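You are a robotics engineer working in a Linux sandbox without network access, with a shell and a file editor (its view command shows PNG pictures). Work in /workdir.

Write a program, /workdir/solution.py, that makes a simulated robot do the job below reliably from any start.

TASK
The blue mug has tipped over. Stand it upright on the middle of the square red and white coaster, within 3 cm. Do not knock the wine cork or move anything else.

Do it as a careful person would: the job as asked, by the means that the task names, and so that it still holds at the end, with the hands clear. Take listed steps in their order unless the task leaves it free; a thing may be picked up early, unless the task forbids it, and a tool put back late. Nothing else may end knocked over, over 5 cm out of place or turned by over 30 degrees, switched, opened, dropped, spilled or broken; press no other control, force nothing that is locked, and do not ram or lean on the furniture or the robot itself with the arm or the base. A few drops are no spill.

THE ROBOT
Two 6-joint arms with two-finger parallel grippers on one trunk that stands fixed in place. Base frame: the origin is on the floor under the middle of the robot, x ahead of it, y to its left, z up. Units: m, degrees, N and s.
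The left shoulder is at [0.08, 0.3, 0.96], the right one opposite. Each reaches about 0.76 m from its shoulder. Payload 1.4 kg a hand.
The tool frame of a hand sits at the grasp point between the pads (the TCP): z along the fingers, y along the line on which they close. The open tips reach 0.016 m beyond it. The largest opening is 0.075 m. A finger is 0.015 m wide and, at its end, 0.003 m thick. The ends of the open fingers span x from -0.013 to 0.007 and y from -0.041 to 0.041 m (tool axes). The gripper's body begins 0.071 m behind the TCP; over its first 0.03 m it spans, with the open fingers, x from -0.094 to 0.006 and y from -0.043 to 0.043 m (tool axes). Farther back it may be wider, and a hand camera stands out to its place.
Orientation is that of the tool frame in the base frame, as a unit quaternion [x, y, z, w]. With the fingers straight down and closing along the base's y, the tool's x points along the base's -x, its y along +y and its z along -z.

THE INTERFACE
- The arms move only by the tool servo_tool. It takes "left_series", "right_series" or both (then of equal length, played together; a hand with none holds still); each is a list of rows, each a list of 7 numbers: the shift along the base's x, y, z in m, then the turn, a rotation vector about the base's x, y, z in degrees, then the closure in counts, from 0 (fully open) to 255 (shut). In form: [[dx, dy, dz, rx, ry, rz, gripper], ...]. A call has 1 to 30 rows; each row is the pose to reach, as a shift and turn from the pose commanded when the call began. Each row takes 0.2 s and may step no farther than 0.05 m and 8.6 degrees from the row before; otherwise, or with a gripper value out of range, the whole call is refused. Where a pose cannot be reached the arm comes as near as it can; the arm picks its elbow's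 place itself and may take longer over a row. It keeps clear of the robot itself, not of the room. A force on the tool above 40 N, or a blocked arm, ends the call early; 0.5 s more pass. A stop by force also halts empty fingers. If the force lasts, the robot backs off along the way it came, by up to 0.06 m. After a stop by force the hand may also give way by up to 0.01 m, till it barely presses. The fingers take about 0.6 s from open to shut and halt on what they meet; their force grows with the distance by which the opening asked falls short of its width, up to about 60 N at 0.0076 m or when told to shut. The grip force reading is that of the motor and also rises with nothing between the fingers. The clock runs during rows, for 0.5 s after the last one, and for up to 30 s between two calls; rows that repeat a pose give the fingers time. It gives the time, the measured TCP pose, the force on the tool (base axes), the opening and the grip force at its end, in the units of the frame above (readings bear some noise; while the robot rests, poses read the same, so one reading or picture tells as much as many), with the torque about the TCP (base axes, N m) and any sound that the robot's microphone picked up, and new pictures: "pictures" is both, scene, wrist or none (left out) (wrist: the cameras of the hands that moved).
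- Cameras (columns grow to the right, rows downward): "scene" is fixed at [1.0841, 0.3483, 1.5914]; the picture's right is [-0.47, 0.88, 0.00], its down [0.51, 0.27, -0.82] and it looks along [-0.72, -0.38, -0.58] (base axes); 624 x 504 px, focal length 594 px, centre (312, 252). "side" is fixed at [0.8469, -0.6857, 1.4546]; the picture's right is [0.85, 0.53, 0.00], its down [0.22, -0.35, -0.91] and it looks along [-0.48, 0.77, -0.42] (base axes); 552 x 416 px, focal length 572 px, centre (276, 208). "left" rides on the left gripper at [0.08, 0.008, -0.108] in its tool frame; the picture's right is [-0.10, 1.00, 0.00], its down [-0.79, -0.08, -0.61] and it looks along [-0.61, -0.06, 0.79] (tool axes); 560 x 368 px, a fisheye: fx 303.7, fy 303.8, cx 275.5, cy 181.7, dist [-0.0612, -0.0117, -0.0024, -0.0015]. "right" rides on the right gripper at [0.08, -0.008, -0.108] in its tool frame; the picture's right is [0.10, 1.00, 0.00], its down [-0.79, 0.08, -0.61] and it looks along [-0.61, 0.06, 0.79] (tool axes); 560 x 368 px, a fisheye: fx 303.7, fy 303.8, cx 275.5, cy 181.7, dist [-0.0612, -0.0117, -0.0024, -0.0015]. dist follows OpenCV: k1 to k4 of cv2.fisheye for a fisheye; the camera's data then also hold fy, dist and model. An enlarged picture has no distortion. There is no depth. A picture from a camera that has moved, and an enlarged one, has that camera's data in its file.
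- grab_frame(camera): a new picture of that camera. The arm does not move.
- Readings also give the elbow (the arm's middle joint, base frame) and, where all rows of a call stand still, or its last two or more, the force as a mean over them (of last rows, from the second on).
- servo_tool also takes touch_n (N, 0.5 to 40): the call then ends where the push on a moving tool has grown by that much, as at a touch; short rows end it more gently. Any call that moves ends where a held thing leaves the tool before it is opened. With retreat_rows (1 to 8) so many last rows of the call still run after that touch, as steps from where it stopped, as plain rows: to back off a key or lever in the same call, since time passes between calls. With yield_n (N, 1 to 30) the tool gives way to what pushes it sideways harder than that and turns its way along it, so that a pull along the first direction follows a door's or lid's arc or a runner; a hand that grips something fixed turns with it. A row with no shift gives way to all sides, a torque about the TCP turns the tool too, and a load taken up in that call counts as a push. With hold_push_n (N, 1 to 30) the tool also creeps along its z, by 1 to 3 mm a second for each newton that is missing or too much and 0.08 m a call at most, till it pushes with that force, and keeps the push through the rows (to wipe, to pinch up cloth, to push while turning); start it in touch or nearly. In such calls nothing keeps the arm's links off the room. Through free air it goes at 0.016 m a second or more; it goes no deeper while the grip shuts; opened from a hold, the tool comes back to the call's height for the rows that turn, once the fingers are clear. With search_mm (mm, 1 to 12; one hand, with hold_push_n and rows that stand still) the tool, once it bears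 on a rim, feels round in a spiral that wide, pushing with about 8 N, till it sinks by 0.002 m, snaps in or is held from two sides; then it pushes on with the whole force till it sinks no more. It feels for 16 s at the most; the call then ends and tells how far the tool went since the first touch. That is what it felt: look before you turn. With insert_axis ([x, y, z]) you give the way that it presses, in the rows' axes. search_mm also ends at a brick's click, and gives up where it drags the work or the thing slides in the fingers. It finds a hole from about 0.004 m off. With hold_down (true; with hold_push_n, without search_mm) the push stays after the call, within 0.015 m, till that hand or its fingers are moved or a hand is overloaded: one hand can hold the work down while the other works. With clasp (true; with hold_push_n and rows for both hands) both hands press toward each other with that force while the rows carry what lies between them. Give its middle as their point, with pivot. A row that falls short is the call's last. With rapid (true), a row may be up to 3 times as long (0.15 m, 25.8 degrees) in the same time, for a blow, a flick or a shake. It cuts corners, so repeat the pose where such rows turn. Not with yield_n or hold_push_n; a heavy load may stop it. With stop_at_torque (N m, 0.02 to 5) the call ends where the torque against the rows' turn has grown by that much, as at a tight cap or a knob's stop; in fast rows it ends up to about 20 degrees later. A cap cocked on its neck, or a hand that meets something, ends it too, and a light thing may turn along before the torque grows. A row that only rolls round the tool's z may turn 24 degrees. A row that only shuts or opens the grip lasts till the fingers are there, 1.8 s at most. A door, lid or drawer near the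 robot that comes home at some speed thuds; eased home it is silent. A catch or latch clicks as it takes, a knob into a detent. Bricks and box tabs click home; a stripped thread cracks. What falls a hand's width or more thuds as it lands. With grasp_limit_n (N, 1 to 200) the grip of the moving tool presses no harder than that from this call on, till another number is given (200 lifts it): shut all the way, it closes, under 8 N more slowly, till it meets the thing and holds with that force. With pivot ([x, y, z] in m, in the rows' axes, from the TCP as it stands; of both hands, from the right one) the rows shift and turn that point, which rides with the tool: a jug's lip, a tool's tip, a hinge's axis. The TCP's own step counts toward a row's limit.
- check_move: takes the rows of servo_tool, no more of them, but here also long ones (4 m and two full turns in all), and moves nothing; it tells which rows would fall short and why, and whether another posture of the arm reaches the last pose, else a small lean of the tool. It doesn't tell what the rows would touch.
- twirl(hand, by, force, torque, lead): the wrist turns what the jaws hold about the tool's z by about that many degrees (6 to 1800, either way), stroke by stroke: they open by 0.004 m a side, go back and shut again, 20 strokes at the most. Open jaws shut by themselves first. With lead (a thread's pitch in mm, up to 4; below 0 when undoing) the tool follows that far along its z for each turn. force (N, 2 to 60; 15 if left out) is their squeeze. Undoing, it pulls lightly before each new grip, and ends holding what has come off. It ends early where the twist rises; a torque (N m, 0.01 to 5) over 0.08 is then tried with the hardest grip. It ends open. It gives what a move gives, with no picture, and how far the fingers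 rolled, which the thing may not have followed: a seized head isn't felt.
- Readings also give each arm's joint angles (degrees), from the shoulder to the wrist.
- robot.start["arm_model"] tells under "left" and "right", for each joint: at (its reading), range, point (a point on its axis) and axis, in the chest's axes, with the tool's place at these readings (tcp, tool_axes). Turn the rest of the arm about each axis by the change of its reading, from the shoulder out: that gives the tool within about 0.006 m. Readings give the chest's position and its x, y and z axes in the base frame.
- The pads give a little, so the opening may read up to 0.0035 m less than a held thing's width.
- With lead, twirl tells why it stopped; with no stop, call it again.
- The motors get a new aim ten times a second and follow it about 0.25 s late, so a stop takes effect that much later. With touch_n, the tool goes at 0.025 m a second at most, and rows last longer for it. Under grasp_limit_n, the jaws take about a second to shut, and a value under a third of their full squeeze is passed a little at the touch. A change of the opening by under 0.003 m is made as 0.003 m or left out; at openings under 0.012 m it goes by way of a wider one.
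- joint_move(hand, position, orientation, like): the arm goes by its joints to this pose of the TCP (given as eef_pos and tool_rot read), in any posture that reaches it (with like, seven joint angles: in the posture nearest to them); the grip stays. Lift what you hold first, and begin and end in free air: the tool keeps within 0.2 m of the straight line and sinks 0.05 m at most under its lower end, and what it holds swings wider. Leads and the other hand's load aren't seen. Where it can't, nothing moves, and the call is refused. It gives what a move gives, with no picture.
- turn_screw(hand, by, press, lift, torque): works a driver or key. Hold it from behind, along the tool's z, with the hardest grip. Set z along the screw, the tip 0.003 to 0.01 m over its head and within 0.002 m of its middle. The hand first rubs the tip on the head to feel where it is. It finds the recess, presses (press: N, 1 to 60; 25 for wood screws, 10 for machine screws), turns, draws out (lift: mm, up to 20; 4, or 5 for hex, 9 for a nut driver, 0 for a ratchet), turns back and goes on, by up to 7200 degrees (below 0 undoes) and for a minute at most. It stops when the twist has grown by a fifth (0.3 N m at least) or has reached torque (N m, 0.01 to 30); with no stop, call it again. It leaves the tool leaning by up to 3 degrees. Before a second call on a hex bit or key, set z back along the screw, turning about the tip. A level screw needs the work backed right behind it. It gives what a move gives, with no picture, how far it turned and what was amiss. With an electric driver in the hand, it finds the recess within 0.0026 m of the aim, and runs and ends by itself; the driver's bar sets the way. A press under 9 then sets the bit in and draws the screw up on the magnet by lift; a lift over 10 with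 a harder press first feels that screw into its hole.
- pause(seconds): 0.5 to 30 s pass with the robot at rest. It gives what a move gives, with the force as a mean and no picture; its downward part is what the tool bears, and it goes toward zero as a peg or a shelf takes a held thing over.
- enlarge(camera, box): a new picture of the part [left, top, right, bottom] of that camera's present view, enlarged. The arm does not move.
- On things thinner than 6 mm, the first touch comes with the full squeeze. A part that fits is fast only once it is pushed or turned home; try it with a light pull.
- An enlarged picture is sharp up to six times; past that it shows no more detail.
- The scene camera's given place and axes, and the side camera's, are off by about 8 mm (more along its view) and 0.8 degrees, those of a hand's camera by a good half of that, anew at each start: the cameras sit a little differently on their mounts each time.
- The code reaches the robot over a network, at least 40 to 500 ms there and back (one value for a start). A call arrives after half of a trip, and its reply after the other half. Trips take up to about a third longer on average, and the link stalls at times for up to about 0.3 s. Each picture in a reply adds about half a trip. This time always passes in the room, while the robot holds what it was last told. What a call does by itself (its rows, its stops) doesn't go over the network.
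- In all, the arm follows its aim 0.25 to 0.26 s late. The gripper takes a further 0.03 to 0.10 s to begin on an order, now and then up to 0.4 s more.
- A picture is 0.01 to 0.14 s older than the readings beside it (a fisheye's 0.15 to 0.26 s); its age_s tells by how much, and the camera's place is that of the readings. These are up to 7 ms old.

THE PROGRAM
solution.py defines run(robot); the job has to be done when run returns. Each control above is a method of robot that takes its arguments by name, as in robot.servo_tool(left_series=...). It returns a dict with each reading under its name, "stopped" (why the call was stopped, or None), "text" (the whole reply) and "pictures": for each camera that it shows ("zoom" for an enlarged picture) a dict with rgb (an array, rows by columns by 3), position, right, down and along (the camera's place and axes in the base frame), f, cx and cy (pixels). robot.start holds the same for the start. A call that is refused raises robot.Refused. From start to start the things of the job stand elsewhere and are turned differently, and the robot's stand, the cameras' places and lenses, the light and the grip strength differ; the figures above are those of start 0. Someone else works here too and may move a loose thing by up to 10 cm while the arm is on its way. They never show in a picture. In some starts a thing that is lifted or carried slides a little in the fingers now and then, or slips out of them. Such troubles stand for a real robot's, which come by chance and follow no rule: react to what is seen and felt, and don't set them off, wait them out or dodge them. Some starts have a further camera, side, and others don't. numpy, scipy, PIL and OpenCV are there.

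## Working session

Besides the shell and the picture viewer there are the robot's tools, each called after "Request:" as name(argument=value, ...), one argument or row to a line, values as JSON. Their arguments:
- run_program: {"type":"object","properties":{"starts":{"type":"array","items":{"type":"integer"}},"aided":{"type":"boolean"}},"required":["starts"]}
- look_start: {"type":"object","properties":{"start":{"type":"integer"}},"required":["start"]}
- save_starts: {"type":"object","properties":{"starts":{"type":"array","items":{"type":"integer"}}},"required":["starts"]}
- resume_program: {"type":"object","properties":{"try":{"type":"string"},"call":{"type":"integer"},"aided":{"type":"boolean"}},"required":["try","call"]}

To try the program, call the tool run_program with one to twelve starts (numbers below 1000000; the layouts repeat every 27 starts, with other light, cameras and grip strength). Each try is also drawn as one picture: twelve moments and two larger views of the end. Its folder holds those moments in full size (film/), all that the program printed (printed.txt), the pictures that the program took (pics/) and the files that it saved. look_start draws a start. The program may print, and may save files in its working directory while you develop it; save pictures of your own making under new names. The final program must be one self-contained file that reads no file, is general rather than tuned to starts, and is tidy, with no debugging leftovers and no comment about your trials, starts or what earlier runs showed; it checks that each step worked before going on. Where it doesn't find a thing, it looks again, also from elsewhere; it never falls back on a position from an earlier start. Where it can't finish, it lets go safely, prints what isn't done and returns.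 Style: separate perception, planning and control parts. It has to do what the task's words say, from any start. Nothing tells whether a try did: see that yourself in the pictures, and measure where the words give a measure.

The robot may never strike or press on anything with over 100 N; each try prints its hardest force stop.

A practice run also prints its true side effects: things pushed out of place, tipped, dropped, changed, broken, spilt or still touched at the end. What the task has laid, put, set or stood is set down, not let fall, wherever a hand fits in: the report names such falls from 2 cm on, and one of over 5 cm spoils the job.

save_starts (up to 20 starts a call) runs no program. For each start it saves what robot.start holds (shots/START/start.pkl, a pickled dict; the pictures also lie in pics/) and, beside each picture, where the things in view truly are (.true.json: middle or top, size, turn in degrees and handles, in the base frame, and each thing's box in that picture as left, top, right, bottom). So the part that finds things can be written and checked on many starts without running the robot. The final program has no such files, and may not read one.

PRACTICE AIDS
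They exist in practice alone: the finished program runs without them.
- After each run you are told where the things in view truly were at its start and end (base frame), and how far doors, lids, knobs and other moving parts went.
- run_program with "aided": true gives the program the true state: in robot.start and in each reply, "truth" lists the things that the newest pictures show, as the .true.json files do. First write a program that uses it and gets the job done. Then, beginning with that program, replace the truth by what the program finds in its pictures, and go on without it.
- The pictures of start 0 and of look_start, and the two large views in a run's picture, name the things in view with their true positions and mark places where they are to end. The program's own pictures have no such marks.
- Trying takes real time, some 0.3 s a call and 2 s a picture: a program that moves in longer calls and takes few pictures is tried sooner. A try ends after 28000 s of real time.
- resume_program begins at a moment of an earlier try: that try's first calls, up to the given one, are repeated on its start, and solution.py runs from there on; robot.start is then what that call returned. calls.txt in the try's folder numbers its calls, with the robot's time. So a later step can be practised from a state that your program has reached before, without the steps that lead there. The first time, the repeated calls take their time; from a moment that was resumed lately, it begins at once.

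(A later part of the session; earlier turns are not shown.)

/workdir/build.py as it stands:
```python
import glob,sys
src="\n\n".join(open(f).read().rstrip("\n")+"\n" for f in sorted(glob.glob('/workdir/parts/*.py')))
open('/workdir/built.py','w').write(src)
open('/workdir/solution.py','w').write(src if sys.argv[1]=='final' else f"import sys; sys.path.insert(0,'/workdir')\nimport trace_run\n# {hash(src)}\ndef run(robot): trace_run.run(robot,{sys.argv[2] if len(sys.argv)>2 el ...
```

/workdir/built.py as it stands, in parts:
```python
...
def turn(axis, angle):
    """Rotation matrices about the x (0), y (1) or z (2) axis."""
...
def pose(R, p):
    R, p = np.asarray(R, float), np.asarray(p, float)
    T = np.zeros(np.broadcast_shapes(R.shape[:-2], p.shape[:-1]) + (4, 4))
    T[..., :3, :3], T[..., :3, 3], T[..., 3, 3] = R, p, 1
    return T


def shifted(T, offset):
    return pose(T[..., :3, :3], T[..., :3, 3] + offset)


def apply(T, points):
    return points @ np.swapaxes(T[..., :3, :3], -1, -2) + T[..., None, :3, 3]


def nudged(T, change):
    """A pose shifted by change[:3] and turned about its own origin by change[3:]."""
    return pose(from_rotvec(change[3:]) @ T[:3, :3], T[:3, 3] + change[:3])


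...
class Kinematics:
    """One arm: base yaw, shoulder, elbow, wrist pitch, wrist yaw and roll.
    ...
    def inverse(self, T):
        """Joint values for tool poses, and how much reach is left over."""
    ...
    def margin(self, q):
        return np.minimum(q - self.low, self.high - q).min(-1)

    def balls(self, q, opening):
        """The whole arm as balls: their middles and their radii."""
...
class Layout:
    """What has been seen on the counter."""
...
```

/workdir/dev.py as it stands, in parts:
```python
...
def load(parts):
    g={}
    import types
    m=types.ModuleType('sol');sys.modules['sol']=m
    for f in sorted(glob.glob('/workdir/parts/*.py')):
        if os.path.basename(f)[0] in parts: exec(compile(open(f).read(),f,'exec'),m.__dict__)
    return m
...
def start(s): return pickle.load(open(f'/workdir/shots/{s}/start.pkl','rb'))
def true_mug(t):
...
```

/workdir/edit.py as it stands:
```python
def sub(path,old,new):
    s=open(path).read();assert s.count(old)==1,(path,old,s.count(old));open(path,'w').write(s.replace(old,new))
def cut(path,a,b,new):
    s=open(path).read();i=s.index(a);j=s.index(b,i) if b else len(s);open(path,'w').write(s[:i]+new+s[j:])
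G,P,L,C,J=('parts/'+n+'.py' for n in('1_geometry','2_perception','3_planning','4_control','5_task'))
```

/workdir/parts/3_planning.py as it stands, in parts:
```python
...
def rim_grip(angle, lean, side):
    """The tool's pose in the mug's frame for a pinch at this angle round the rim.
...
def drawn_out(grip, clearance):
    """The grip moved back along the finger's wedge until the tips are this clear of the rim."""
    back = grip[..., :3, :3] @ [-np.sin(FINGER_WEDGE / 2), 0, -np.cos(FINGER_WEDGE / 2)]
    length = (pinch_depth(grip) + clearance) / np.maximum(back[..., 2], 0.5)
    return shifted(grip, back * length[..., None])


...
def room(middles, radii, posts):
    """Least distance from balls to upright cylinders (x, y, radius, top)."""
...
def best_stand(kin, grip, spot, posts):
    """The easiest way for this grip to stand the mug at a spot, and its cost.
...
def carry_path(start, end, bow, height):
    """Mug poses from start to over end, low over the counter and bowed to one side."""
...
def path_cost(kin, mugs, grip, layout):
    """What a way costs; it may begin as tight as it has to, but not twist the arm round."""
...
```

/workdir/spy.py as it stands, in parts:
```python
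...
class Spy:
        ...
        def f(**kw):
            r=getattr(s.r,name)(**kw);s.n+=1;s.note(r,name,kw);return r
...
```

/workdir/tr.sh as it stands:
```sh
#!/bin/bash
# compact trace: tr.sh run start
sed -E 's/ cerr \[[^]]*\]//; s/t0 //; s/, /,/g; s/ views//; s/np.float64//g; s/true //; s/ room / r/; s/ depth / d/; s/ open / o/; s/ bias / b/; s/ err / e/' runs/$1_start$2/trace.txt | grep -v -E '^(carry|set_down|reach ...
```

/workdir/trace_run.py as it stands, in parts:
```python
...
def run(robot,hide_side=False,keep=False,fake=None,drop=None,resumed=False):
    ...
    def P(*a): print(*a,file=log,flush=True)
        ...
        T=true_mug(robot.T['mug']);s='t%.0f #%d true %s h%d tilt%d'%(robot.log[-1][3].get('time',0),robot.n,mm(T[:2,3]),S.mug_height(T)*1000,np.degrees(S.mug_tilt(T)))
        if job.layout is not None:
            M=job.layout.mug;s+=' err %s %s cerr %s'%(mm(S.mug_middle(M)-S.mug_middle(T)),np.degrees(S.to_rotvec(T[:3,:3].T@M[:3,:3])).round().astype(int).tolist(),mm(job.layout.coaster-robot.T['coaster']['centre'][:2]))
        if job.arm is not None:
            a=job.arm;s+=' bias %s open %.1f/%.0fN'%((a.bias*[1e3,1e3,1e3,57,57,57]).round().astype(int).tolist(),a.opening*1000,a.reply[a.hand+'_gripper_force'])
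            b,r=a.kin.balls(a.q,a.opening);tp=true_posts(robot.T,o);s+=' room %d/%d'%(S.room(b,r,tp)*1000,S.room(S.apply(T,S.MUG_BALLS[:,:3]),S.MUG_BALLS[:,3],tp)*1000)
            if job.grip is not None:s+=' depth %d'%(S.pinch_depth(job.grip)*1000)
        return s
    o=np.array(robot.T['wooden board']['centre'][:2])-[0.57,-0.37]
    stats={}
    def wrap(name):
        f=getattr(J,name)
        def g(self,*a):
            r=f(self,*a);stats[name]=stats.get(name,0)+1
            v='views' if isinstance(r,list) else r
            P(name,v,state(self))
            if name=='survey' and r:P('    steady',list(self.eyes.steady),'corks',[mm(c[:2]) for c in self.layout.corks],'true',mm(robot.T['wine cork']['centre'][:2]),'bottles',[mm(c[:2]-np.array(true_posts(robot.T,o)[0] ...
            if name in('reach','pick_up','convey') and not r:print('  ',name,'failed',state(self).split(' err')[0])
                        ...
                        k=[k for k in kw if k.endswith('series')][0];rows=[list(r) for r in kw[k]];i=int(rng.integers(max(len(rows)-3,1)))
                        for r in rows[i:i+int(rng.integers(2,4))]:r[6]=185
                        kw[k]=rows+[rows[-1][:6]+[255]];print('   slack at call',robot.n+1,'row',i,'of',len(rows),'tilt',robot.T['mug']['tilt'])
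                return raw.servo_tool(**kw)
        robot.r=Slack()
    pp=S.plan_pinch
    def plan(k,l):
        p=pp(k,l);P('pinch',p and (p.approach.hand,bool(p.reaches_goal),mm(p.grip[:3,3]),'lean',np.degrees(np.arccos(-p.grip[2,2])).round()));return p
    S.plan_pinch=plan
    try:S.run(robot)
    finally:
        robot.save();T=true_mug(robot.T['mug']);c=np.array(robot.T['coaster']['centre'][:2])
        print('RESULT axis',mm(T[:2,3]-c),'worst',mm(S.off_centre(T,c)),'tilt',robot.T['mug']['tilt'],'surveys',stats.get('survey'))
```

View /workdir/runs/031_start66/film.png

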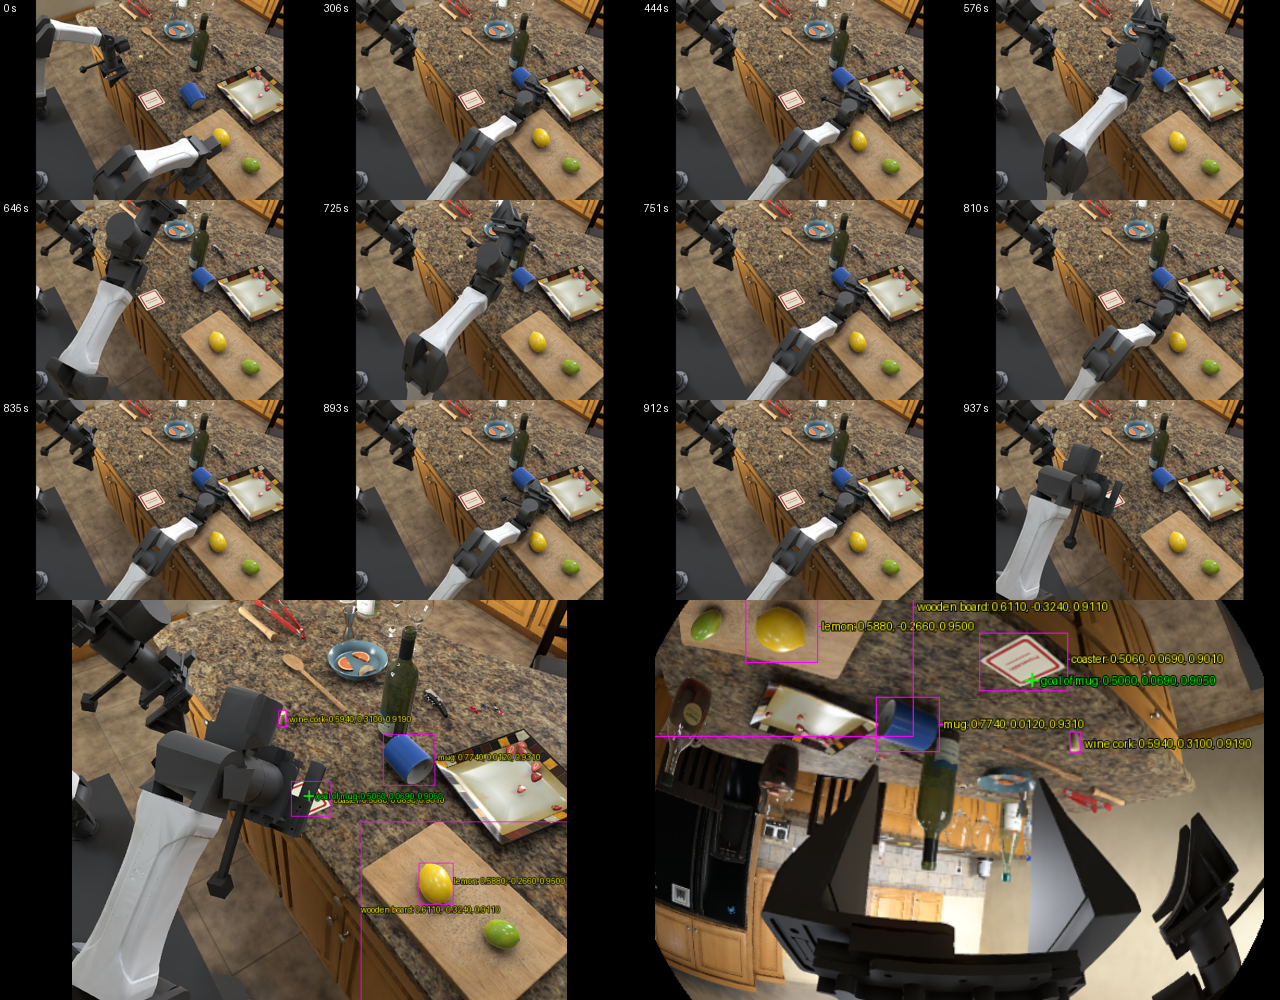

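```bash
cd /workdir && python3 - <<'E'
from dev import *
S=load('0123')
L=pickle.load(open('runs/031_start66/log.pkl','rb'))
k=S.Kinematics(start(11),'right')
for n,name,kw,r,T in L:
    if name=='servo_tool' and 'right_series' in kw and (84<n<125 or 205<n<230):
        F=S.pose(S.Rotation.from_quat(r['right_tool_rot']).as_matrix(),r['right_eef_pos']);q,sp=k.inverse(F)
        print(n,r['right_joint angles'],r['right_elbow'],'ik',np.degrees(q).round(),'spare',round(float(sp),3),r['right_contact_force'],T['lemon']['centre'])
print(k.upper_arm,k.forearm,k.link,k.base,k.wrist_in_tool,k.shoulder_offset)
E
python3 - <<'E'
from edit import *
sub('trace_run.py',"    o=np.array(robot.T['wooden board']['centre'][:2])-[0.57,-0.37]\n","    o=np.array(robot.T['wooden board']['centre'][:2])-[0.57,-0.37] if 'wooden board' in robot.T else np.array(robot.T['lemon']['centre'][:2])-[0.562,-0.31]\n")
sub('trace_run.py',"    S.plan_pinch=plan\n","""    S.plan_pinch=plan
    for nm in('plan_delivery','plan_righting'):
        def mk(nm=nm,f=getattr(S,nm)):
            def g(kin,grip,layout):
                w=f(kin,grip,layout)
                if w is None:
                    P('   NONE',nm,'stand cost',S.best_stand(kin,grip,layout.coaster,layout.posts)[1]);print('   none',nm,robot.n)
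                    pickle.dump((kin.__dict__,grip,layout.__dict__),open(f'none_{nm}_{robot.n}.pkl','wb'))
                return w
            return g
        setattr(S,nm,mk())
""")
E
python3 build.py trace resumed=True
```

```text
85 [14.3, 53.1, 0.0, 78.4, -41.7, 84.1, 90.4] [0.284, -0.243, 1.119] ik [ 14.  53. -12. -42.   6.  90.] spare 0.08 [-5.5, -0.5, 1.5] [0.612, -0.26, 0.95]
90 [14.7, 66.3, 0.0, 61.2, -37.2, 85.9, 90.3] [0.313, -0.2339, 1.0658] ik [ 15.  66. -29. -37.   4.  90.] spare 0.044 [-13.4, -3.6, 4.4] [0.612, -0.26, 0.95]
91 [14.8, 67.7, 0.0, 58.3, -35.5, 85.9, 90.3] [0.315, -0.232, 1.0597] ik [ 15.  68. -32. -36.   4.  90.] spare 0.039 [-10.2, -3.4, 4.0] [0.612, -0.26, 0.95]
96 [15.3, 68.3, 0.0, 57.2, -33.9, 85.5, 89.5] [0.316, -0.23, 1.058] ik [ 15.  68. -33. -34.   5.  90.] spare 0.037 [-10.5, -4.5, 3.9] [0.612, -0.26, 0.95]
97 [15.3, 68.3, 0.0, 57.2, -34.8, 85.4, 89.6] [0.316, -0.23, 1.058] ik [ 15.  68. -33. -35.   5.  89.] spare 0.037 [-13.3, -3.5, 3.9] [0.612, -0.26, 0.95]
102 [17.1, 82.6, 0.0, 30.3, -19.7, 87.7, 89.9] [0.3289, -0.217, 0.994] ik [ 17.  82. -59. -20.   2.  90.] spare 0.006 [4.4, 1.2, -1.4] [0.612, -0.26, 0.95]
103 [17.0, 84.6, 0.0, 24.2, -17.9, 87.3, 89.7] [0.3302, -0.2171, 0.985] ik [ 17.  84. -66. -18.   3.  90.] spare 0.002 [7.9, 1.7, 0.3] [0.612, -0.26, 0.95]
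108 [17.2, 85.9, 0.0, 22.4, -15.4, 88.7, 88.8] [0.331, -0.2159, 0.979] ik [ 17.  86. -67. -16.   1.  89.] spare 0.002 [-1.7, 0.3, -2.2] [0.612, -0.26, 0.95]
109 [17.2, 82.3, 0.0, 25.6, -17.9, 88.6, 88.3] [0.3288, -0.2171, 0.9949] ik [ 17.  82. -64. -18.   1.  88.] spare 0.003 [4.7, 1.7, -2.1] [0.612, -0.26, 0.95]
114 [17.4, 85.3, 0.0, 20.3, -14.0, 88.9, 88.3] [0.33, -0.2149, 0.981] ik [ 17.  85. -69. -14.   1.  88.] spare 0.001 [2.6, -0.1, -0.5] [0.612, -0.26, 0.95]
115 [17.4, 83.1, 0.0, 24.7, -18.3, 89.5, 88.3] [0.3291, -0.2151, 0.992] ik [ 17.  83. -66. -18.   1.  88.] spare 0.002 [-10.5, -2.8, 2.3] [0.612, -0.26, 0.95]
120 [16.4, 69.7, 0.0, 47.4, -31.7, 86.9, 88.3] [0.3171, -0.225, 1.052] ik [ 16.  70. -42. -32.   3.  88.] spare 0.022 [-0.8, 2.8, 3.1] [0.612, -0.26, 0.95]
121 [15.3, 68.6, 0.0, 45.3, -24.4, 87.0, 88.4] [0.3159, -0.23, 1.0559] ik [ 15.  69. -44. -25.   3.  88.] spare 0.02 [5.3, 0.9, -3.2] [0.612, -0.26, 0.95]
122 [18.5, 26.9, 0.0, 41.4, 0.7, 79.0, 32.2] [0.1921, -0.2558, 1.196] ik [ 18.  27. -49.   1.  11.  32.] spare 0.015 [8.1, 1.9, 6.2] [0.612, -0.26, 0.95]
123 [30.2, 5.7, 0.0, 55.0, 85.8, 91.0, -2.0] [0.1, -0.277, 1.223] ik [ 30.   6. -35.  86.  -1.  -2.] spare 0.033 [2.1, -0.6, -0.8] [0.612, -0.26, 0.95]
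206 [16.6, 86.6, 0.0, 24.9, -17.0, 83.3, 89.8] [0.332, -0.2191, 0.9759] ik [ 17.  87. -65. -17.   7.  90.] spare 0.002 [7.8, 2.8, -1.1] [0.611, -0.26, 0.95]
207 [16.2, 83.3, 0.0, 26.2, -19.3, 83.9, 89.9] [0.331, -0.2209, 0.9909] ik [ 16.  83. -64. -19.   6.  90.] spare 0.003 [-0.4, 0.4, 1.1] [0.611, -0.26, 0.95]
212 [16.2, 81.6, 0.0, 28.6, -19.4, 84.0, 88.9] [0.33, -0.2221, 0.999] ik [ 16.  82. -61. -20.   6.  89.] spare 0.004 [-15.5, -4.3, 1.7] [0.611, -0.26, 0.95]
213 [16.0, 81.7, 0.0, 27.7, -19.4, 84.5, 88.6] [0.3302, -0.222, 0.9979] ik [ 16.  82. -62. -19.   6.  89.] spare 0.004 [-1.4, 0.5, -0.4] [0.611, -0.26, 0.95]
218 [16.2, 82.3, 0.0, 27.4, -18.9, 85.2, 88.2] [0.3299, -0.2211, 0.9961] ik [ 16.  82. -62. -19.   5.  88.] spare 0.004 [-5.7, -2.2, 0.9] [0.611, -0.26, 0.95]
219 [16.2, 82.6, 0.0, 27.4, -18.8, 85.2, 88.3] [0.331, -0.2209, 0.994] ik [ 16.  83. -63. -19.   5.  88.] spare 0.004 [-7.1, -2.5, 0.9] [0.611, -0.26, 0.95]
224 [15.1, 70.3, 0.0, 47.8, -30.8, 81.9, 88.7] [0.3191, -0.2301, 1.0491] ik [ 15.  70. -42. -31.   8.  89.] spare 0.023 [6.0, 3.8, 2.5] [0.601, -0.265, 0.952]
225 [13.8, 69.2, 0.0, 45.9, -23.0, 82.3, 88.8] [0.319, -0.236, 1.054] ik [ 14.  69. -44. -23.   8.  89.] spare 0.02 [2.4, -0.1, -3.0] [0.593, -0.264, 0.95]
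226 [11.6, 35.3, 0.0, 32.6, -7.2, 84.6, 69.2] [0.229, -0.2651, 1.1749] ik [ 11.  35. -57.  -7.   6.  69.] spare 0.007 [5.2, 1.5, 3.7] [0.593, -0.264, 0.95]
227 [18.8, 32.2, 0.0, 40.7, 38.1, 93.8, 36.7] [0.2121, -0.2478, 1.1831] ik [ 19.  32. -49.  38.  -4.  37.] spare 0.014 [4.5, 2.1, 4.9] [0.593, -0.264, 0.95]
228 [30.3, 7.0, 0.0, 52.5, 85.7, 91.6, -0.8] [0.1048, -0.274, 1.222] ik [ 30.   7. -38.  86.  -2.  -1.] spare 0.029 [-3.5, -3.9, -8.1] [0.593, -0.264, 0.95]
0.2640212455485291 [ 0.245 -0.     0.06 ] 0.07400500032569446 [ 0.06   -0.2999  0.9601] [-0.044   0.     -0.1664] 0.020000236536841895
```

Request:
resume_program(
  try="028_start73",
  call=74,
  aided=true,
)

```text
start 73: the program ran to its end; ended at 191 s after 124 calls; force stops 0; side effects: none; picture: runs/033_start73/film.png
truly, at the start (base frame, m): mug middle [0.618, -0.143, 0.931], turned -8.0 degrees; coaster middle [0.468, 0.1, 0.901], turned 150.0 degrees; wine cork middle [0.442, 0.2, 0.919], turned -37.0 degrees; lemon middle [0.562, -0.36, 0.95], turned -112.0 degrees; wooden board middle [0.57, -0.42, 0.911], turned -90.0 degrees; lime middle [0.577, -0.5, 0.945], turned -62.0 degrees; serving drawer middle [0.626, -0.236, 0.761], slid to 0.0 (shut 0.0, open 0.4); bar drawer middle [0.626, 0.45, 0.762], slid to 0.0 (shut 0.0, open 0.4); wooden spoon middle [0.702, 0.3, 0.908], turned 92.0 degrees
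truly, at the end (base frame, m): mug middle [0.479, 0.11, 0.949], turned 50.0 degrees; coaster middle [0.468, 0.1, 0.901], turned 150.0 degrees; wine cork middle [0.442, 0.2, 0.919], turned -37.0 degrees; lemon middle [0.562, -0.36, 0.95], turned -112.0 degrees; wooden board middle [0.57, -0.42, 0.911], turned -90.0 degrees
truly, parts that move: serving drawer slides from 0 (shut) to 400 (open) mm: 0 at the start, 0 to 0 on the way, 0 at the end; bar drawer slides from 0 (shut) to 400 (open) mm: 0 at the start, 0 to 0 on the way, 0 at the end; corkscrew worm turns from 0 (shut) to 90 (open) degrees: -0 at the start, -0 to -0 on the way, -0 at the end; corkscrew lever turns from 0 (shut) to 130 (open) degrees: 0 at the start, 0 to 0 on the way, 0 at the end
['stopped', 'text', 'time', 'left_eef_pos', 'left_tool_rot', 'left_contact_force', 'left_moment', 'left_opening', 'left_gripper_force', 'left_joint angles', 'left_elbow', 'right_eef_pos', 'right_tool_rot', 'right_contact_force', 'right_moment', 'right_opening', 'right_gripper_force', 'right_joint angles', 'right_elbow', "left joints allow a turn about the tool's z of", 'chest position', 'chest axes', 'truth', 'pictures', 'arm_model']
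The mug stands on the middle of the coaster.
RESULT axis [-1, -5] worst 15 tilt 0 surveys 3
```

Request:
resume_program(
  try="028_start67",
  call=67,
  aided=true,
)

```text
start 67: the program ran to its end; ended at 311 s after 177 calls; force stops 0; side effects: none; picture: runs/034_start67/film.png
truly, at the start (base frame, m): mug middle [0.618, -0.093, 0.931], turned -8.0 degrees; coaster middle [0.619, 0.064, 0.901], turned 78.0 degrees; wine cork middle [0.6, 0.277, 0.919], turned -15.0 degrees; lemon middle [0.562, -0.31, 0.95], turned -112.0 degrees; wooden board middle [0.57, -0.37, 0.911], turned -90.0 degrees; lime middle [0.577, -0.45, 0.945], turned -62.0 degrees; serving drawer middle [0.626, -0.185, 0.761], slid to 0.0 (shut 0.0, open 0.4); bar drawer middle [0.626, 0.5, 0.762], slid to 0.0 (shut 0.0, open 0.4); wooden spoon middle [0.702, 0.35, 0.908], turned 92.0 degrees
truly, at the end (base frame, m): mug middle [0.626, 0.071, 0.949], turned 33.0 degrees; coaster middle [0.619, 0.064, 0.901], turned 78.0 degrees; wine cork middle [0.6, 0.277, 0.919], turned -15.0 degrees; lemon middle [0.562, -0.31, 0.95], turned -112.0 degrees; wooden board middle [0.57, -0.37, 0.911], turned -90.0 degrees
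truly, parts that move: serving drawer slides from 0 (shut) to 400 (open) mm: 0 at the start, 0 to 0 on the way, 0 at the end; bar drawer slides from 0 (shut) to 400 (open) mm: 0 at the start, 0 to 0 on the way, 0 at the end; corkscrew worm turns from 0 (shut) to 90 (open) degrees: -0 at the start, -0 to -0 on the way, -0 at the end; corkscrew lever turns from 0 (shut) to 130 (open) degrees: 0 at the start, 0 to 0 on the way, 0 at the end
['stopped', 'text', 'time', 'left_eef_pos', 'left_tool_rot', 'left_contact_force', 'left_moment', 'left_opening', 'left_gripper_force', 'left_joint angles', 'left_elbow', 'right_eef_pos', 'right_tool_rot', 'right_contact_force', 'right_moment', 'right_opening', 'right_gripper_force', 'right_joint angles', 'right_elbow', "left joints allow a turn about the tool's z of", 'chest position', 'chest axes', 'truth', 'pictures', 'arm_model']
   none plan_delivery 100
The mug stands on the middle of the coaster.
RESULT axis [-9, -3] worst 10 tilt 0 surveys 4
```

```bash
cd /workdir && python3 - <<'E'
from dev import *
S=load('0123')
L=pickle.load(open('runs/031_start66/log.pkl','rb'))
k=S.Kinematics(start(11),'right')
for n,name,kw,r,T in L:
    if name=='servo_tool' and 'right_series' in kw and (193<n<230):
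        F=S.pose(S.Rotation.from_quat(r['right_tool_rot']).as_matrix(),r['right_eef_pos']);q,sp=k.inverse(F)
        b,rad=k.balls(q,.048);d=np.linalg.norm(b-T['lemon']['centre'],axis=1)-rad;i=d.argmin()
        print(n,F[:3,3],F[:3,2].round(2),F[:3,0].round(2),'nearest ball',i,len(d),b[i],round(d[i],3),T['lemon']['centre'],T['wooden board']['centre'],T.get('square platter',{}).get('centre'))
import glob
fs=sorted(glob.glob('runs/031_start66/pics/*.png'));print(len(fs))
print([l for l in open('runs/031_start66/calls.txt').read().split('\n')[62+215:62+228]])
E
ls runs/031_start66/pics | grep png | awk -F_ '$1>285 && $1<320' | tr '\n' ' '; ls runs/034_start67
```

```text
195 [ 0.7578 -0.0619  0.9651] [ 0.93  0.36 -0.  ] [-0.36  0.93  0.01] nearest ball 35 44 [ 0.547  -0.1811  0.9652] 0.058 [0.611, -0.26, 0.95] [0.619, -0.32, 0.911] [0.922, -0.167, 0.914]
196 [ 0.7607 -0.0585  0.9642] [ 0.93  0.37 -0.  ] [-0.37  0.93  0.01] nearest ball 35 44 [ 0.551  -0.1792  0.9646] 0.057 [0.611, -0.26, 0.95] [0.619, -0.32, 0.911] [0.922, -0.167, 0.914]
201 [ 0.7615 -0.0545  0.9621] [ 0.92  0.39 -0.01] [-0.39  0.92 -0.  ] nearest ball 35 44 [ 0.5531 -0.1771  0.964 ] 0.057 [0.611, -0.26, 0.95] [0.619, -0.32, 0.911] [0.922, -0.167, 0.914]
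206 [ 0.7769 -0.0208  0.9237] [ 0.92  0.4  -0.08] [-0.4   0.92  0.01] nearest ball 35 44 [ 0.5714 -0.1481  0.942 ] 0.074 [0.611, -0.26, 0.95] [0.62, -0.32, 0.911] [0.922, -0.167, 0.914]
207 [ 0.7802 -0.0262  0.9638] [ 0.93  0.38 -0.  ] [-0.38  0.93 -0.  ] nearest ball 35 44 [ 0.5719 -0.1508  0.9648] 0.072 [0.611, -0.26, 0.95] [0.62, -0.32, 0.911] [0.922, -0.167, 0.914]
212 [ 0.7793 -0.028   0.966 ] [ 0.93  0.38 -0.01] [-0.38  0.93 -0.02] nearest ball 35 44 [ 0.5707 -0.1521  0.9701] 0.072 [0.611, -0.26, 0.95] [0.62, -0.32, 0.911] [0.922, -0.167, 0.914]
213 [ 0.7813 -0.0305  0.9727] [0.93 0.37 0.  ] [-0.37  0.93 -0.02] nearest ball 35 44 [ 0.5716 -0.153   0.9735] 0.071 [0.611, -0.26, 0.95] [0.62, -0.32, 0.911] [0.922, -0.167, 0.914]
218 [ 0.7817 -0.0297  0.965 ] [ 0.93  0.36 -0.01] [-0.36  0.93 -0.03] nearest ball 35 44 [ 0.5712 -0.1511  0.9698] 0.073 [0.611, -0.26, 0.95] [0.62, -0.32, 0.911] [0.922, -0.167, 0.914]
219 [ 0.7818 -0.0297  0.9609] [ 0.93  0.36 -0.02] [-0.36  0.93 -0.03] nearest ball 35 44 [ 0.5714 -0.1512  0.9674] 0.072 [0.611, -0.26, 0.95] [0.62, -0.32, 0.911] [0.922, -0.167, 0.914]
224 [ 0.762  -0.0412  0.9964] [0.92 0.39 0.05] [-0.39  0.92 -0.03] nearest ball 35 44 [ 0.5552 -0.1665  0.9864] 0.069 [0.601, -0.265, 0.952] [0.615, -0.322, 0.911] [0.922, -0.167, 0.914]
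225 [ 0.7692 -0.0573  0.9948] [ 0.93  0.37 -0.04] [-0.37  0.93 -0.02] nearest ball 35 44 [ 0.559  -0.177   1.0047] 0.063 [0.593, -0.264, 0.95] [0.615, -0.322, 0.911] [0.922, -0.167, 0.914]
226 [ 0.6272 -0.1262  1.4243] [0.83 0.27 0.49] [-0.09  0.93 -0.35] nearest ball 38 44 [ 0.3092 -0.2492  1.2346] 0.362 [0.593, -0.264, 0.95] [0.615, -0.322, 0.911] [0.922, -0.167, 0.914]
227 [ 0.614  -0.0957  1.193 ] [ 0.9   0.24 -0.36] [-0.43  0.48 -0.76] nearest ball 2 44 [ 0.6079 -0.1247  1.1807] 0.263 [0.593, -0.264, 0.95] [0.615, -0.322, 0.911] [0.922, -0.167, 0.914]
228 [ 0.3509 -0.136   1.1757] [ 0.51  0.26 -0.82] [-0.7  -0.43 -0.57] nearest ball 0 44 [ 0.371  -0.1571  1.1667] 0.324 [0.593, -0.264, 0.95] [0.615, -0.322, 0.911] [0.922, -0.167, 0.914]
388
['278 384.1 s servo_tool', '279 386.0 s servo_tool', '280 386.3 s grab_frame', '281 386.7 s grab_frame', '282 387.1 s grab_frame', '283 388.6 s grab_frame', '284 390.3 s servo_tool', '285 391.9 s servo_tool', '286 392.2 s grab_frame', '287 392.6 s grab_frame', '288 393.0 s grab_frame', '289 394.6 s grab_frame', '290 396.7 s servo_tool']
286_left.png 287_right.png 289_scene.png 290_side.png 291_left.png 292_right.png 295_scene.png 296_side.png 297_left.png 298_right.png 301_scene.png 302_side.png 303_left.png 304_right.png 307_scene.png 308_side.png 309_left.png 310_right.png 316_scene.png 317_side.png 318_left.png 319_right.png calls.txt
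film
film.png
log.pkl
none_plan_delivery_100.pkl
pics
printed.txt
solution.py
trace.txt
```

```bash
cd /workdir && ./tr.sh 034 67 | grep -v -E '^(    steady|sight True)' | head -40; cat > t_z.py <<'E'
from dev import *
S=load('0123')
for f in sys.argv[1:]:
    kd,grip,ld=pickle.load(open(f,'rb'));k=S.Kinematics(start(11),'left');k.__dict__.update(kd);L=S.Layout(**ld)
    print(f,'base',k.base,'grip',grip[:3].round(3).tolist(),'mug',L.mug[:3,3])
    end,c=S.best_stand(k,grip,L.coaster,L.posts);print('stand',c)
    def terms(mugs):
        q,sp=k.inverse(mugs@grip);b,r=k.balls(q,.008)
        return dict(margin=np.degrees(k.margin(q)).round(),spare=sp.round(3),low=((b[...,2]-r).min(-1)-.9).round(3),room=S.room(b,r,L.posts).round(3),load=S.room(S.apply(mugs,S.MUG_BALLS[:,:3]),S.MUG_BALLS[:,3],L.posts).round(3),q=np.degrees(q).round())
    sw=np.radians(np.arange(-100,101,20));away=np.arctan2(*(L.coaster-k.base[:2])[::-1]);yaws=away+sw-np.arctan2(grip[1,2],grip[0,2])
    for kk,v in terms(S.pose(S.turn(2,yaws),np.append(L.coaster,.9))).items():print('  ',kk,v if kk!='q' else v[3:8].tolist())
    w=S.carry_path(L.mug,end,0,.024);print('path',S.path_cost(k,w,grip,L))
    for kk,v in terms(w[::3]).items():print('  ',kk,v if kk!='q' else '')
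E
python3 t_z.py runs/034_start67/none*.pkl
```

```text
survey True #8 [606,-101] h1 tilt89 e[1,1,-2] [0,1,0]
pinch None
slew None t140 #30 [662,-56] h1 tilt89 e[-29,-29,-2] [-17,34,0] b[-5,-4,0,1,2,3] o3.1/0N r160/94
let_go None t142 #31 [662,-56] h1 tilt89 e[-29,-29,-2] [-17,34,0]
survey True #36 [662,-56] h1 tilt89 e[-1,-3,-2] [0,0,0]
pinch ('right',True,[12,33,79],'lean',(60.0))
track #75 [668,-54] h2 tilt84 e[-1,-2,-1] [-1,-1,-3] b[3,-1,-2,-1,0,1] o9.2/53N r155/94 d26
track #80 [668,-53] h8 tilt82 e[-1,-3,-1] [-1,-1,-1] b[3,1,-3,-1,0,1] o9.0/50N r154/94 d27
track #85 [693,-55] h27 tilt76 e[-1,-2,0] [-2,0,0] b[3,2,-3,-1,0,1] o6.9/38N r153/90 d29
track #90 [620,-43] h20 tilt52 e[1,-3,1] [0,2,-5] b[4,0,-5,-1,0,1] o6.4/37N r138/105 d28
track #95 [534,-38] h16 tilt27 e[-1,0,0] [1,0,-1] b[-3,0,-2,0,-1,0] o6.2/34N r177/139 d25
track #100 [475,-38] h23 tilt0 e[-1,0,0] [0,0,-2] b[-4,2,-6,0,-1,0] o6.2/34N r223/195 d26
   NONE plan_delivery stand cost 2682.2934744321487
track #105 [475,-38] h0 tilt0 e[-1,1,1] [0,0,-1] b[-3,2,-6,0,-1,1] o6.2/34N r223/195 d26
let_go None t228 #107 [476,-37] h0 tilerr [-2,0,1] [0,-1,-1]
survey True #112 [476,-37] h0 tilt0 e[-1,0,1] [1,0,2]
pinch ('left',True,[-31,-16,77],'lean',(50.0))
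track #144 [472,-31] h18 tilt4 e[0,0,0] [-7,-1,3] b[2,5,-4,2,0,1] o10.9/59N r249/192 d32
track #149 [520,-7] h22 tilt3 e[-1,0,1] [0,1,3] b[1,4,-3,2,0,1] o10.8/58N r195/141 d32
track #154 [567,27] h24 tilt2 e[-1,-1,0] [-3,1,1] b[0,3,-2,1,1,0] o10.8/58N r137/86 d31
track #159 [615,57] h22 tilt1 e[-1,0,1] [1,-1,1] b[-1,3,-3,1,1,0] o10.8/58N r80/42 d33
track #164 [611,59] h1 tilt1 e[-1,0,2] [1,0,1] b[0,3,-2,1,1,0] o10.8/58N r84/47 d32
let_go None t298 #166 [610,61] h1 tilerr [-2,0,3] [0,-1,3]
survey True #173 [610,61] h1 tilt0 e[0,1,2] [1,-1,-2]
runs/034_start67/none_plan_delivery_100.pkl base [ 0.0598 -0.3     0.96  ] grip [[-0.795, 0.257, 0.55, 0.01], [0.213, 0.966, -0.145, 0.037], [-0.568, 0.002, -0.823, 0.082]] mug [ 0.4737 -0.0373  0.9244]
stand 2682.2934744321487
   margin [-18.  -6.   6.  12.  12.  12.  12.  12.   5.  -8. -21.]
   spare [-0.235 -0.202 -0.165 -0.13  -0.101 -0.081 -0.073 -0.079 -0.099 -0.13  -0.166]
   low [-0.012 -0.005  0.006  0.017  0.027  0.035  0.037  0.035  0.027  0.016  0.005]
   room [0.175 0.175 0.157 0.14  0.132 0.129 0.132 0.141 0.122 0.104 0.106]
   load [0.06  0.044 0.026 0.022 0.034 0.057 0.059 0.059 0.06  0.06  0.06 ]
   q [[39.0, 67.0, -76.0, 73.0, -24.0, 41.0], [38.0, 66.0, -76.0, 68.0, -14.0, 21.0], [37.0, 66.0, -76.0, 66.0, -2.0, 3.0], [35.0, 65.0, -76.0, 68.0, 10.0, -15.0], [32.0, 65.0, -76.0, 73.0, 22.0, -35.0]]
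path 1702.0176213068805
   margin [40. 37. 33. 27. 12. 12. 12. 12. 12.]
   spare [ 0.061  0.045  0.029  0.012 -0.005 -0.023 -0.041 -0.06  -0.079]
   low [0.093 0.093 0.093 0.092 0.074 0.073 0.071 0.064 0.056]
   room [0.221 0.203 0.184 0.167 0.153 0.149 0.145 0.142 0.139]
   load [0.193 0.175 0.158 0.142 0.127 0.113 0.1   0.082 0.062]
   q 
```

```bash
cd /workdir && python3 - <<'E'
from dev import *
S=load('0123')
Lg=pickle.load(open('runs/030_start67/log.pkl','rb'))
lay=S.Layout(*pickle.load(open('v/lay67.pkl','rb')))
k=S.Kinematics(start(11),'left')
for n0,bias in((142,[2,8,-5,3,0,-5]),(196,[2,9,-4,2,0,-4]),(245,[5,7,-4,2,1,-2]),(306,[3,5,-1,2,2,-3]),(368,[5,4,-2,2,1,0]),(423,[4,4,-1,1,1,-3])):
    n,name,kw,r,T=[l for l in Lg if l[0]==n0][0]
    F=S.pose(S.Rotation.from_quat(r['left_tool_rot']).as_matrix(),r['left_eef_pos']);F=S.nudged(F,np.array(bias)/[1e3,1e3,1e3,57,57,57])
    M=true_mug(T['mug']);grip=np.linalg.inv(M)@F;lay.mug=M
    end,c=S.best_stand(k,grip,lay.coaster,lay.posts)
    def terms(mugs):
        q,sp=k.inverse(mugs@grip);b,r=k.balls(q,.008)
        return dict(margin=np.degrees(k.margin(q)).round(),spare=sp.round(3),low=((b[...,2]-r).min(-1)-.9).round(3),room=S.room(b,r,lay.posts).round(3),load=S.room(S.apply(mugs,S.MUG_BALLS[:,:3]),S.MUG_BALLS[:,3],lay.posts).round(3))
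    w=S.carry_path(M,end,0,.024)
    print(n0,'lean',np.degrees(np.arccos(-grip[2,2])).round(),'stand',round(c,1),'path',round(S.path_cost(k,w,grip,lay),1),terms(end),'| hover',terms(w[-1]),'| out',k.inverse(end@S.drawn_out(grip,.02))[1].round(3))
for lean in(40,45,50,55,60,65):
    grip=S.rim_grip(np.radians(200),np.radians(lean),1)
    for side in(1,-1):
        grip=S.rim_grip(np.radians(200),np.radians(lean),side);end,c=S.best_stand(k,grip,lay.coaster,lay.posts);print(lean,side,round(c,2),terms(end),terms(S.shifted(end,S.UP*.024))['spare'])
E
```

```text
Traceback (most recent call last):
  File "<stdin>", line 8, in <module>
KeyError: 'left_tool_rot'
```

```bash
cd /workdir && python3 - <<'E'
from dev import *
S=load('0123')
Lg=pickle.load(open('runs/030_start67/log.pkl','rb'))
lay=S.Layout(*pickle.load(open('v/lay67.pkl','rb')))
k=S.Kinematics(start(11),'left')
for n0,bias in((142,[2,8,-5,3,0,-5]),(196,[2,9,-4,2,0,-4]),(245,[5,7,-4,2,1,-2]),(306,[3,5,-1,2,2,-3]),(368,[5,4,-2,2,1,0]),(423,[4,4,-1,1,1,-3])):
    r=[l for l in Lg if l[0]<=n0 and 'left_tool_rot' in l[3]][-1][3];T=[l for l in Lg if l[0]<=n0][-1][4]
    F=S.pose(S.Rotation.from_quat(r['left_tool_rot']).as_matrix(),r['left_eef_pos']);F=S.nudged(F,np.array(bias)/[1e3,1e3,1e3,57,57,57])
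    M=true_mug(T['mug']);grip=np.linalg.inv(M)@F;lay.mug=M
    end,c=S.best_stand(k,grip,lay.coaster,lay.posts)
    def terms(mugs):
        q,sp=k.inverse(mugs@grip);b,r=k.balls(q,.008)
        return [float(v) for v in(np.degrees(k.margin(q)).round(),sp.round(3),((b[...,2]-r).min(-1)-.9).round(3),S.room(b,r,lay.posts).round(3),S.room(S.apply(mugs,S.MUG_BALLS[:,:3]),S.MUG_BALLS[:,3],lay.posts).round(3))]
    w=S.carry_path(M,end,0,.024)
    print(n0,'lean',np.degrees(np.arccos(-grip[2,2])).round(),'stand',round(c,1),'path',round(S.path_cost(k,w,grip,lay),1),terms(end),'| hover',terms(w[-1]),'| out',k.inverse(end@S.drawn_out(grip,.02))[1].round(3))
for lean in(40,45,50,55,60,65):
    for side in(1,-1):
        grip=S.rim_grip(np.radians(200),np.radians(lean),side);end,c=S.best_stand(k,grip,lay.coaster,lay.posts);print(lean,side,round(c,2),terms(end),terms(S.shifted(end,S.UP*.024))[1])
E
```

```text
142 lean 39.0 stand 665.3 path 394.6 [12.0, -0.004, 0.062, 0.081, 0.041] | hover [12.0, -0.015, 0.071, 0.089, 0.041] | out -0.014
196 lean 42.0 stand 5.9 path 240.2 [33.0, 0.009, 0.08, 0.087, 0.032] | hover [12.0, -0.003, 0.074, 0.089, 0.032] | out 0.003
245 lean 42.0 stand 426.4 path 268.3 [30.0, 0.006, 0.066, 0.078, 0.041] | hover [12.0, -0.005, 0.071, 0.082, 0.041] | out -0.002
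306 lean 39.0 stand 709.5 path 469.3 [12.0, -0.006, 0.06, 0.078, 0.041] | hover [12.0, -0.017, 0.071, 0.086, 0.041] | out -0.017
368 lean 43.0 stand 3.7 path 213.9 [35.0, 0.01, 0.063, 0.075, 0.038] | hover [12.0, -0.001, 0.07, 0.076, 0.038] | out 0.004
423 lean 44.0 stand 2.2 path 18.3 [36.0, 0.012, 0.066, 0.076, 0.052] | hover [17.0, 0.001, 0.075, 0.076, 0.052] | out 0.007
40 1 594.53 [12.0, -0.002, 0.065, 0.054, 0.055] -0.013
40 -1 529.58 [22.0, 0.002, 0.066, 0.08, 0.037] -0.009
45 1 0.9 [42.0, 0.018, 0.066, 0.059, 0.055] 0.007
45 -1 0.59 [44.0, 0.02, 0.066, 0.083, 0.046] 0.009
50 1 0.05 [55.0, 0.036, 0.066, 0.061, 0.054] 0.025
50 -1 0.05 [57.0, 0.04, 0.066, 0.089, 0.046] 0.029
55 1 0.0 [65.0, 0.054, 0.052, 0.066, 0.054] 0.044
55 -1 0.0 [64.0, 0.052, 0.052, 0.09, 0.057] 0.042
60 1 0.0 [73.0, 0.072, 0.041, 0.065, 0.054] 0.062
60 -1 0.0 [72.0, 0.07, 0.041, 0.094, 0.057] 0.06
65 1 0.01 [80.0, 0.09, 0.031, 0.065, 0.054] 0.08
65 -1 0.0 [80.0, 0.088, 0.031, 0.094, 0.057] 0.078
```

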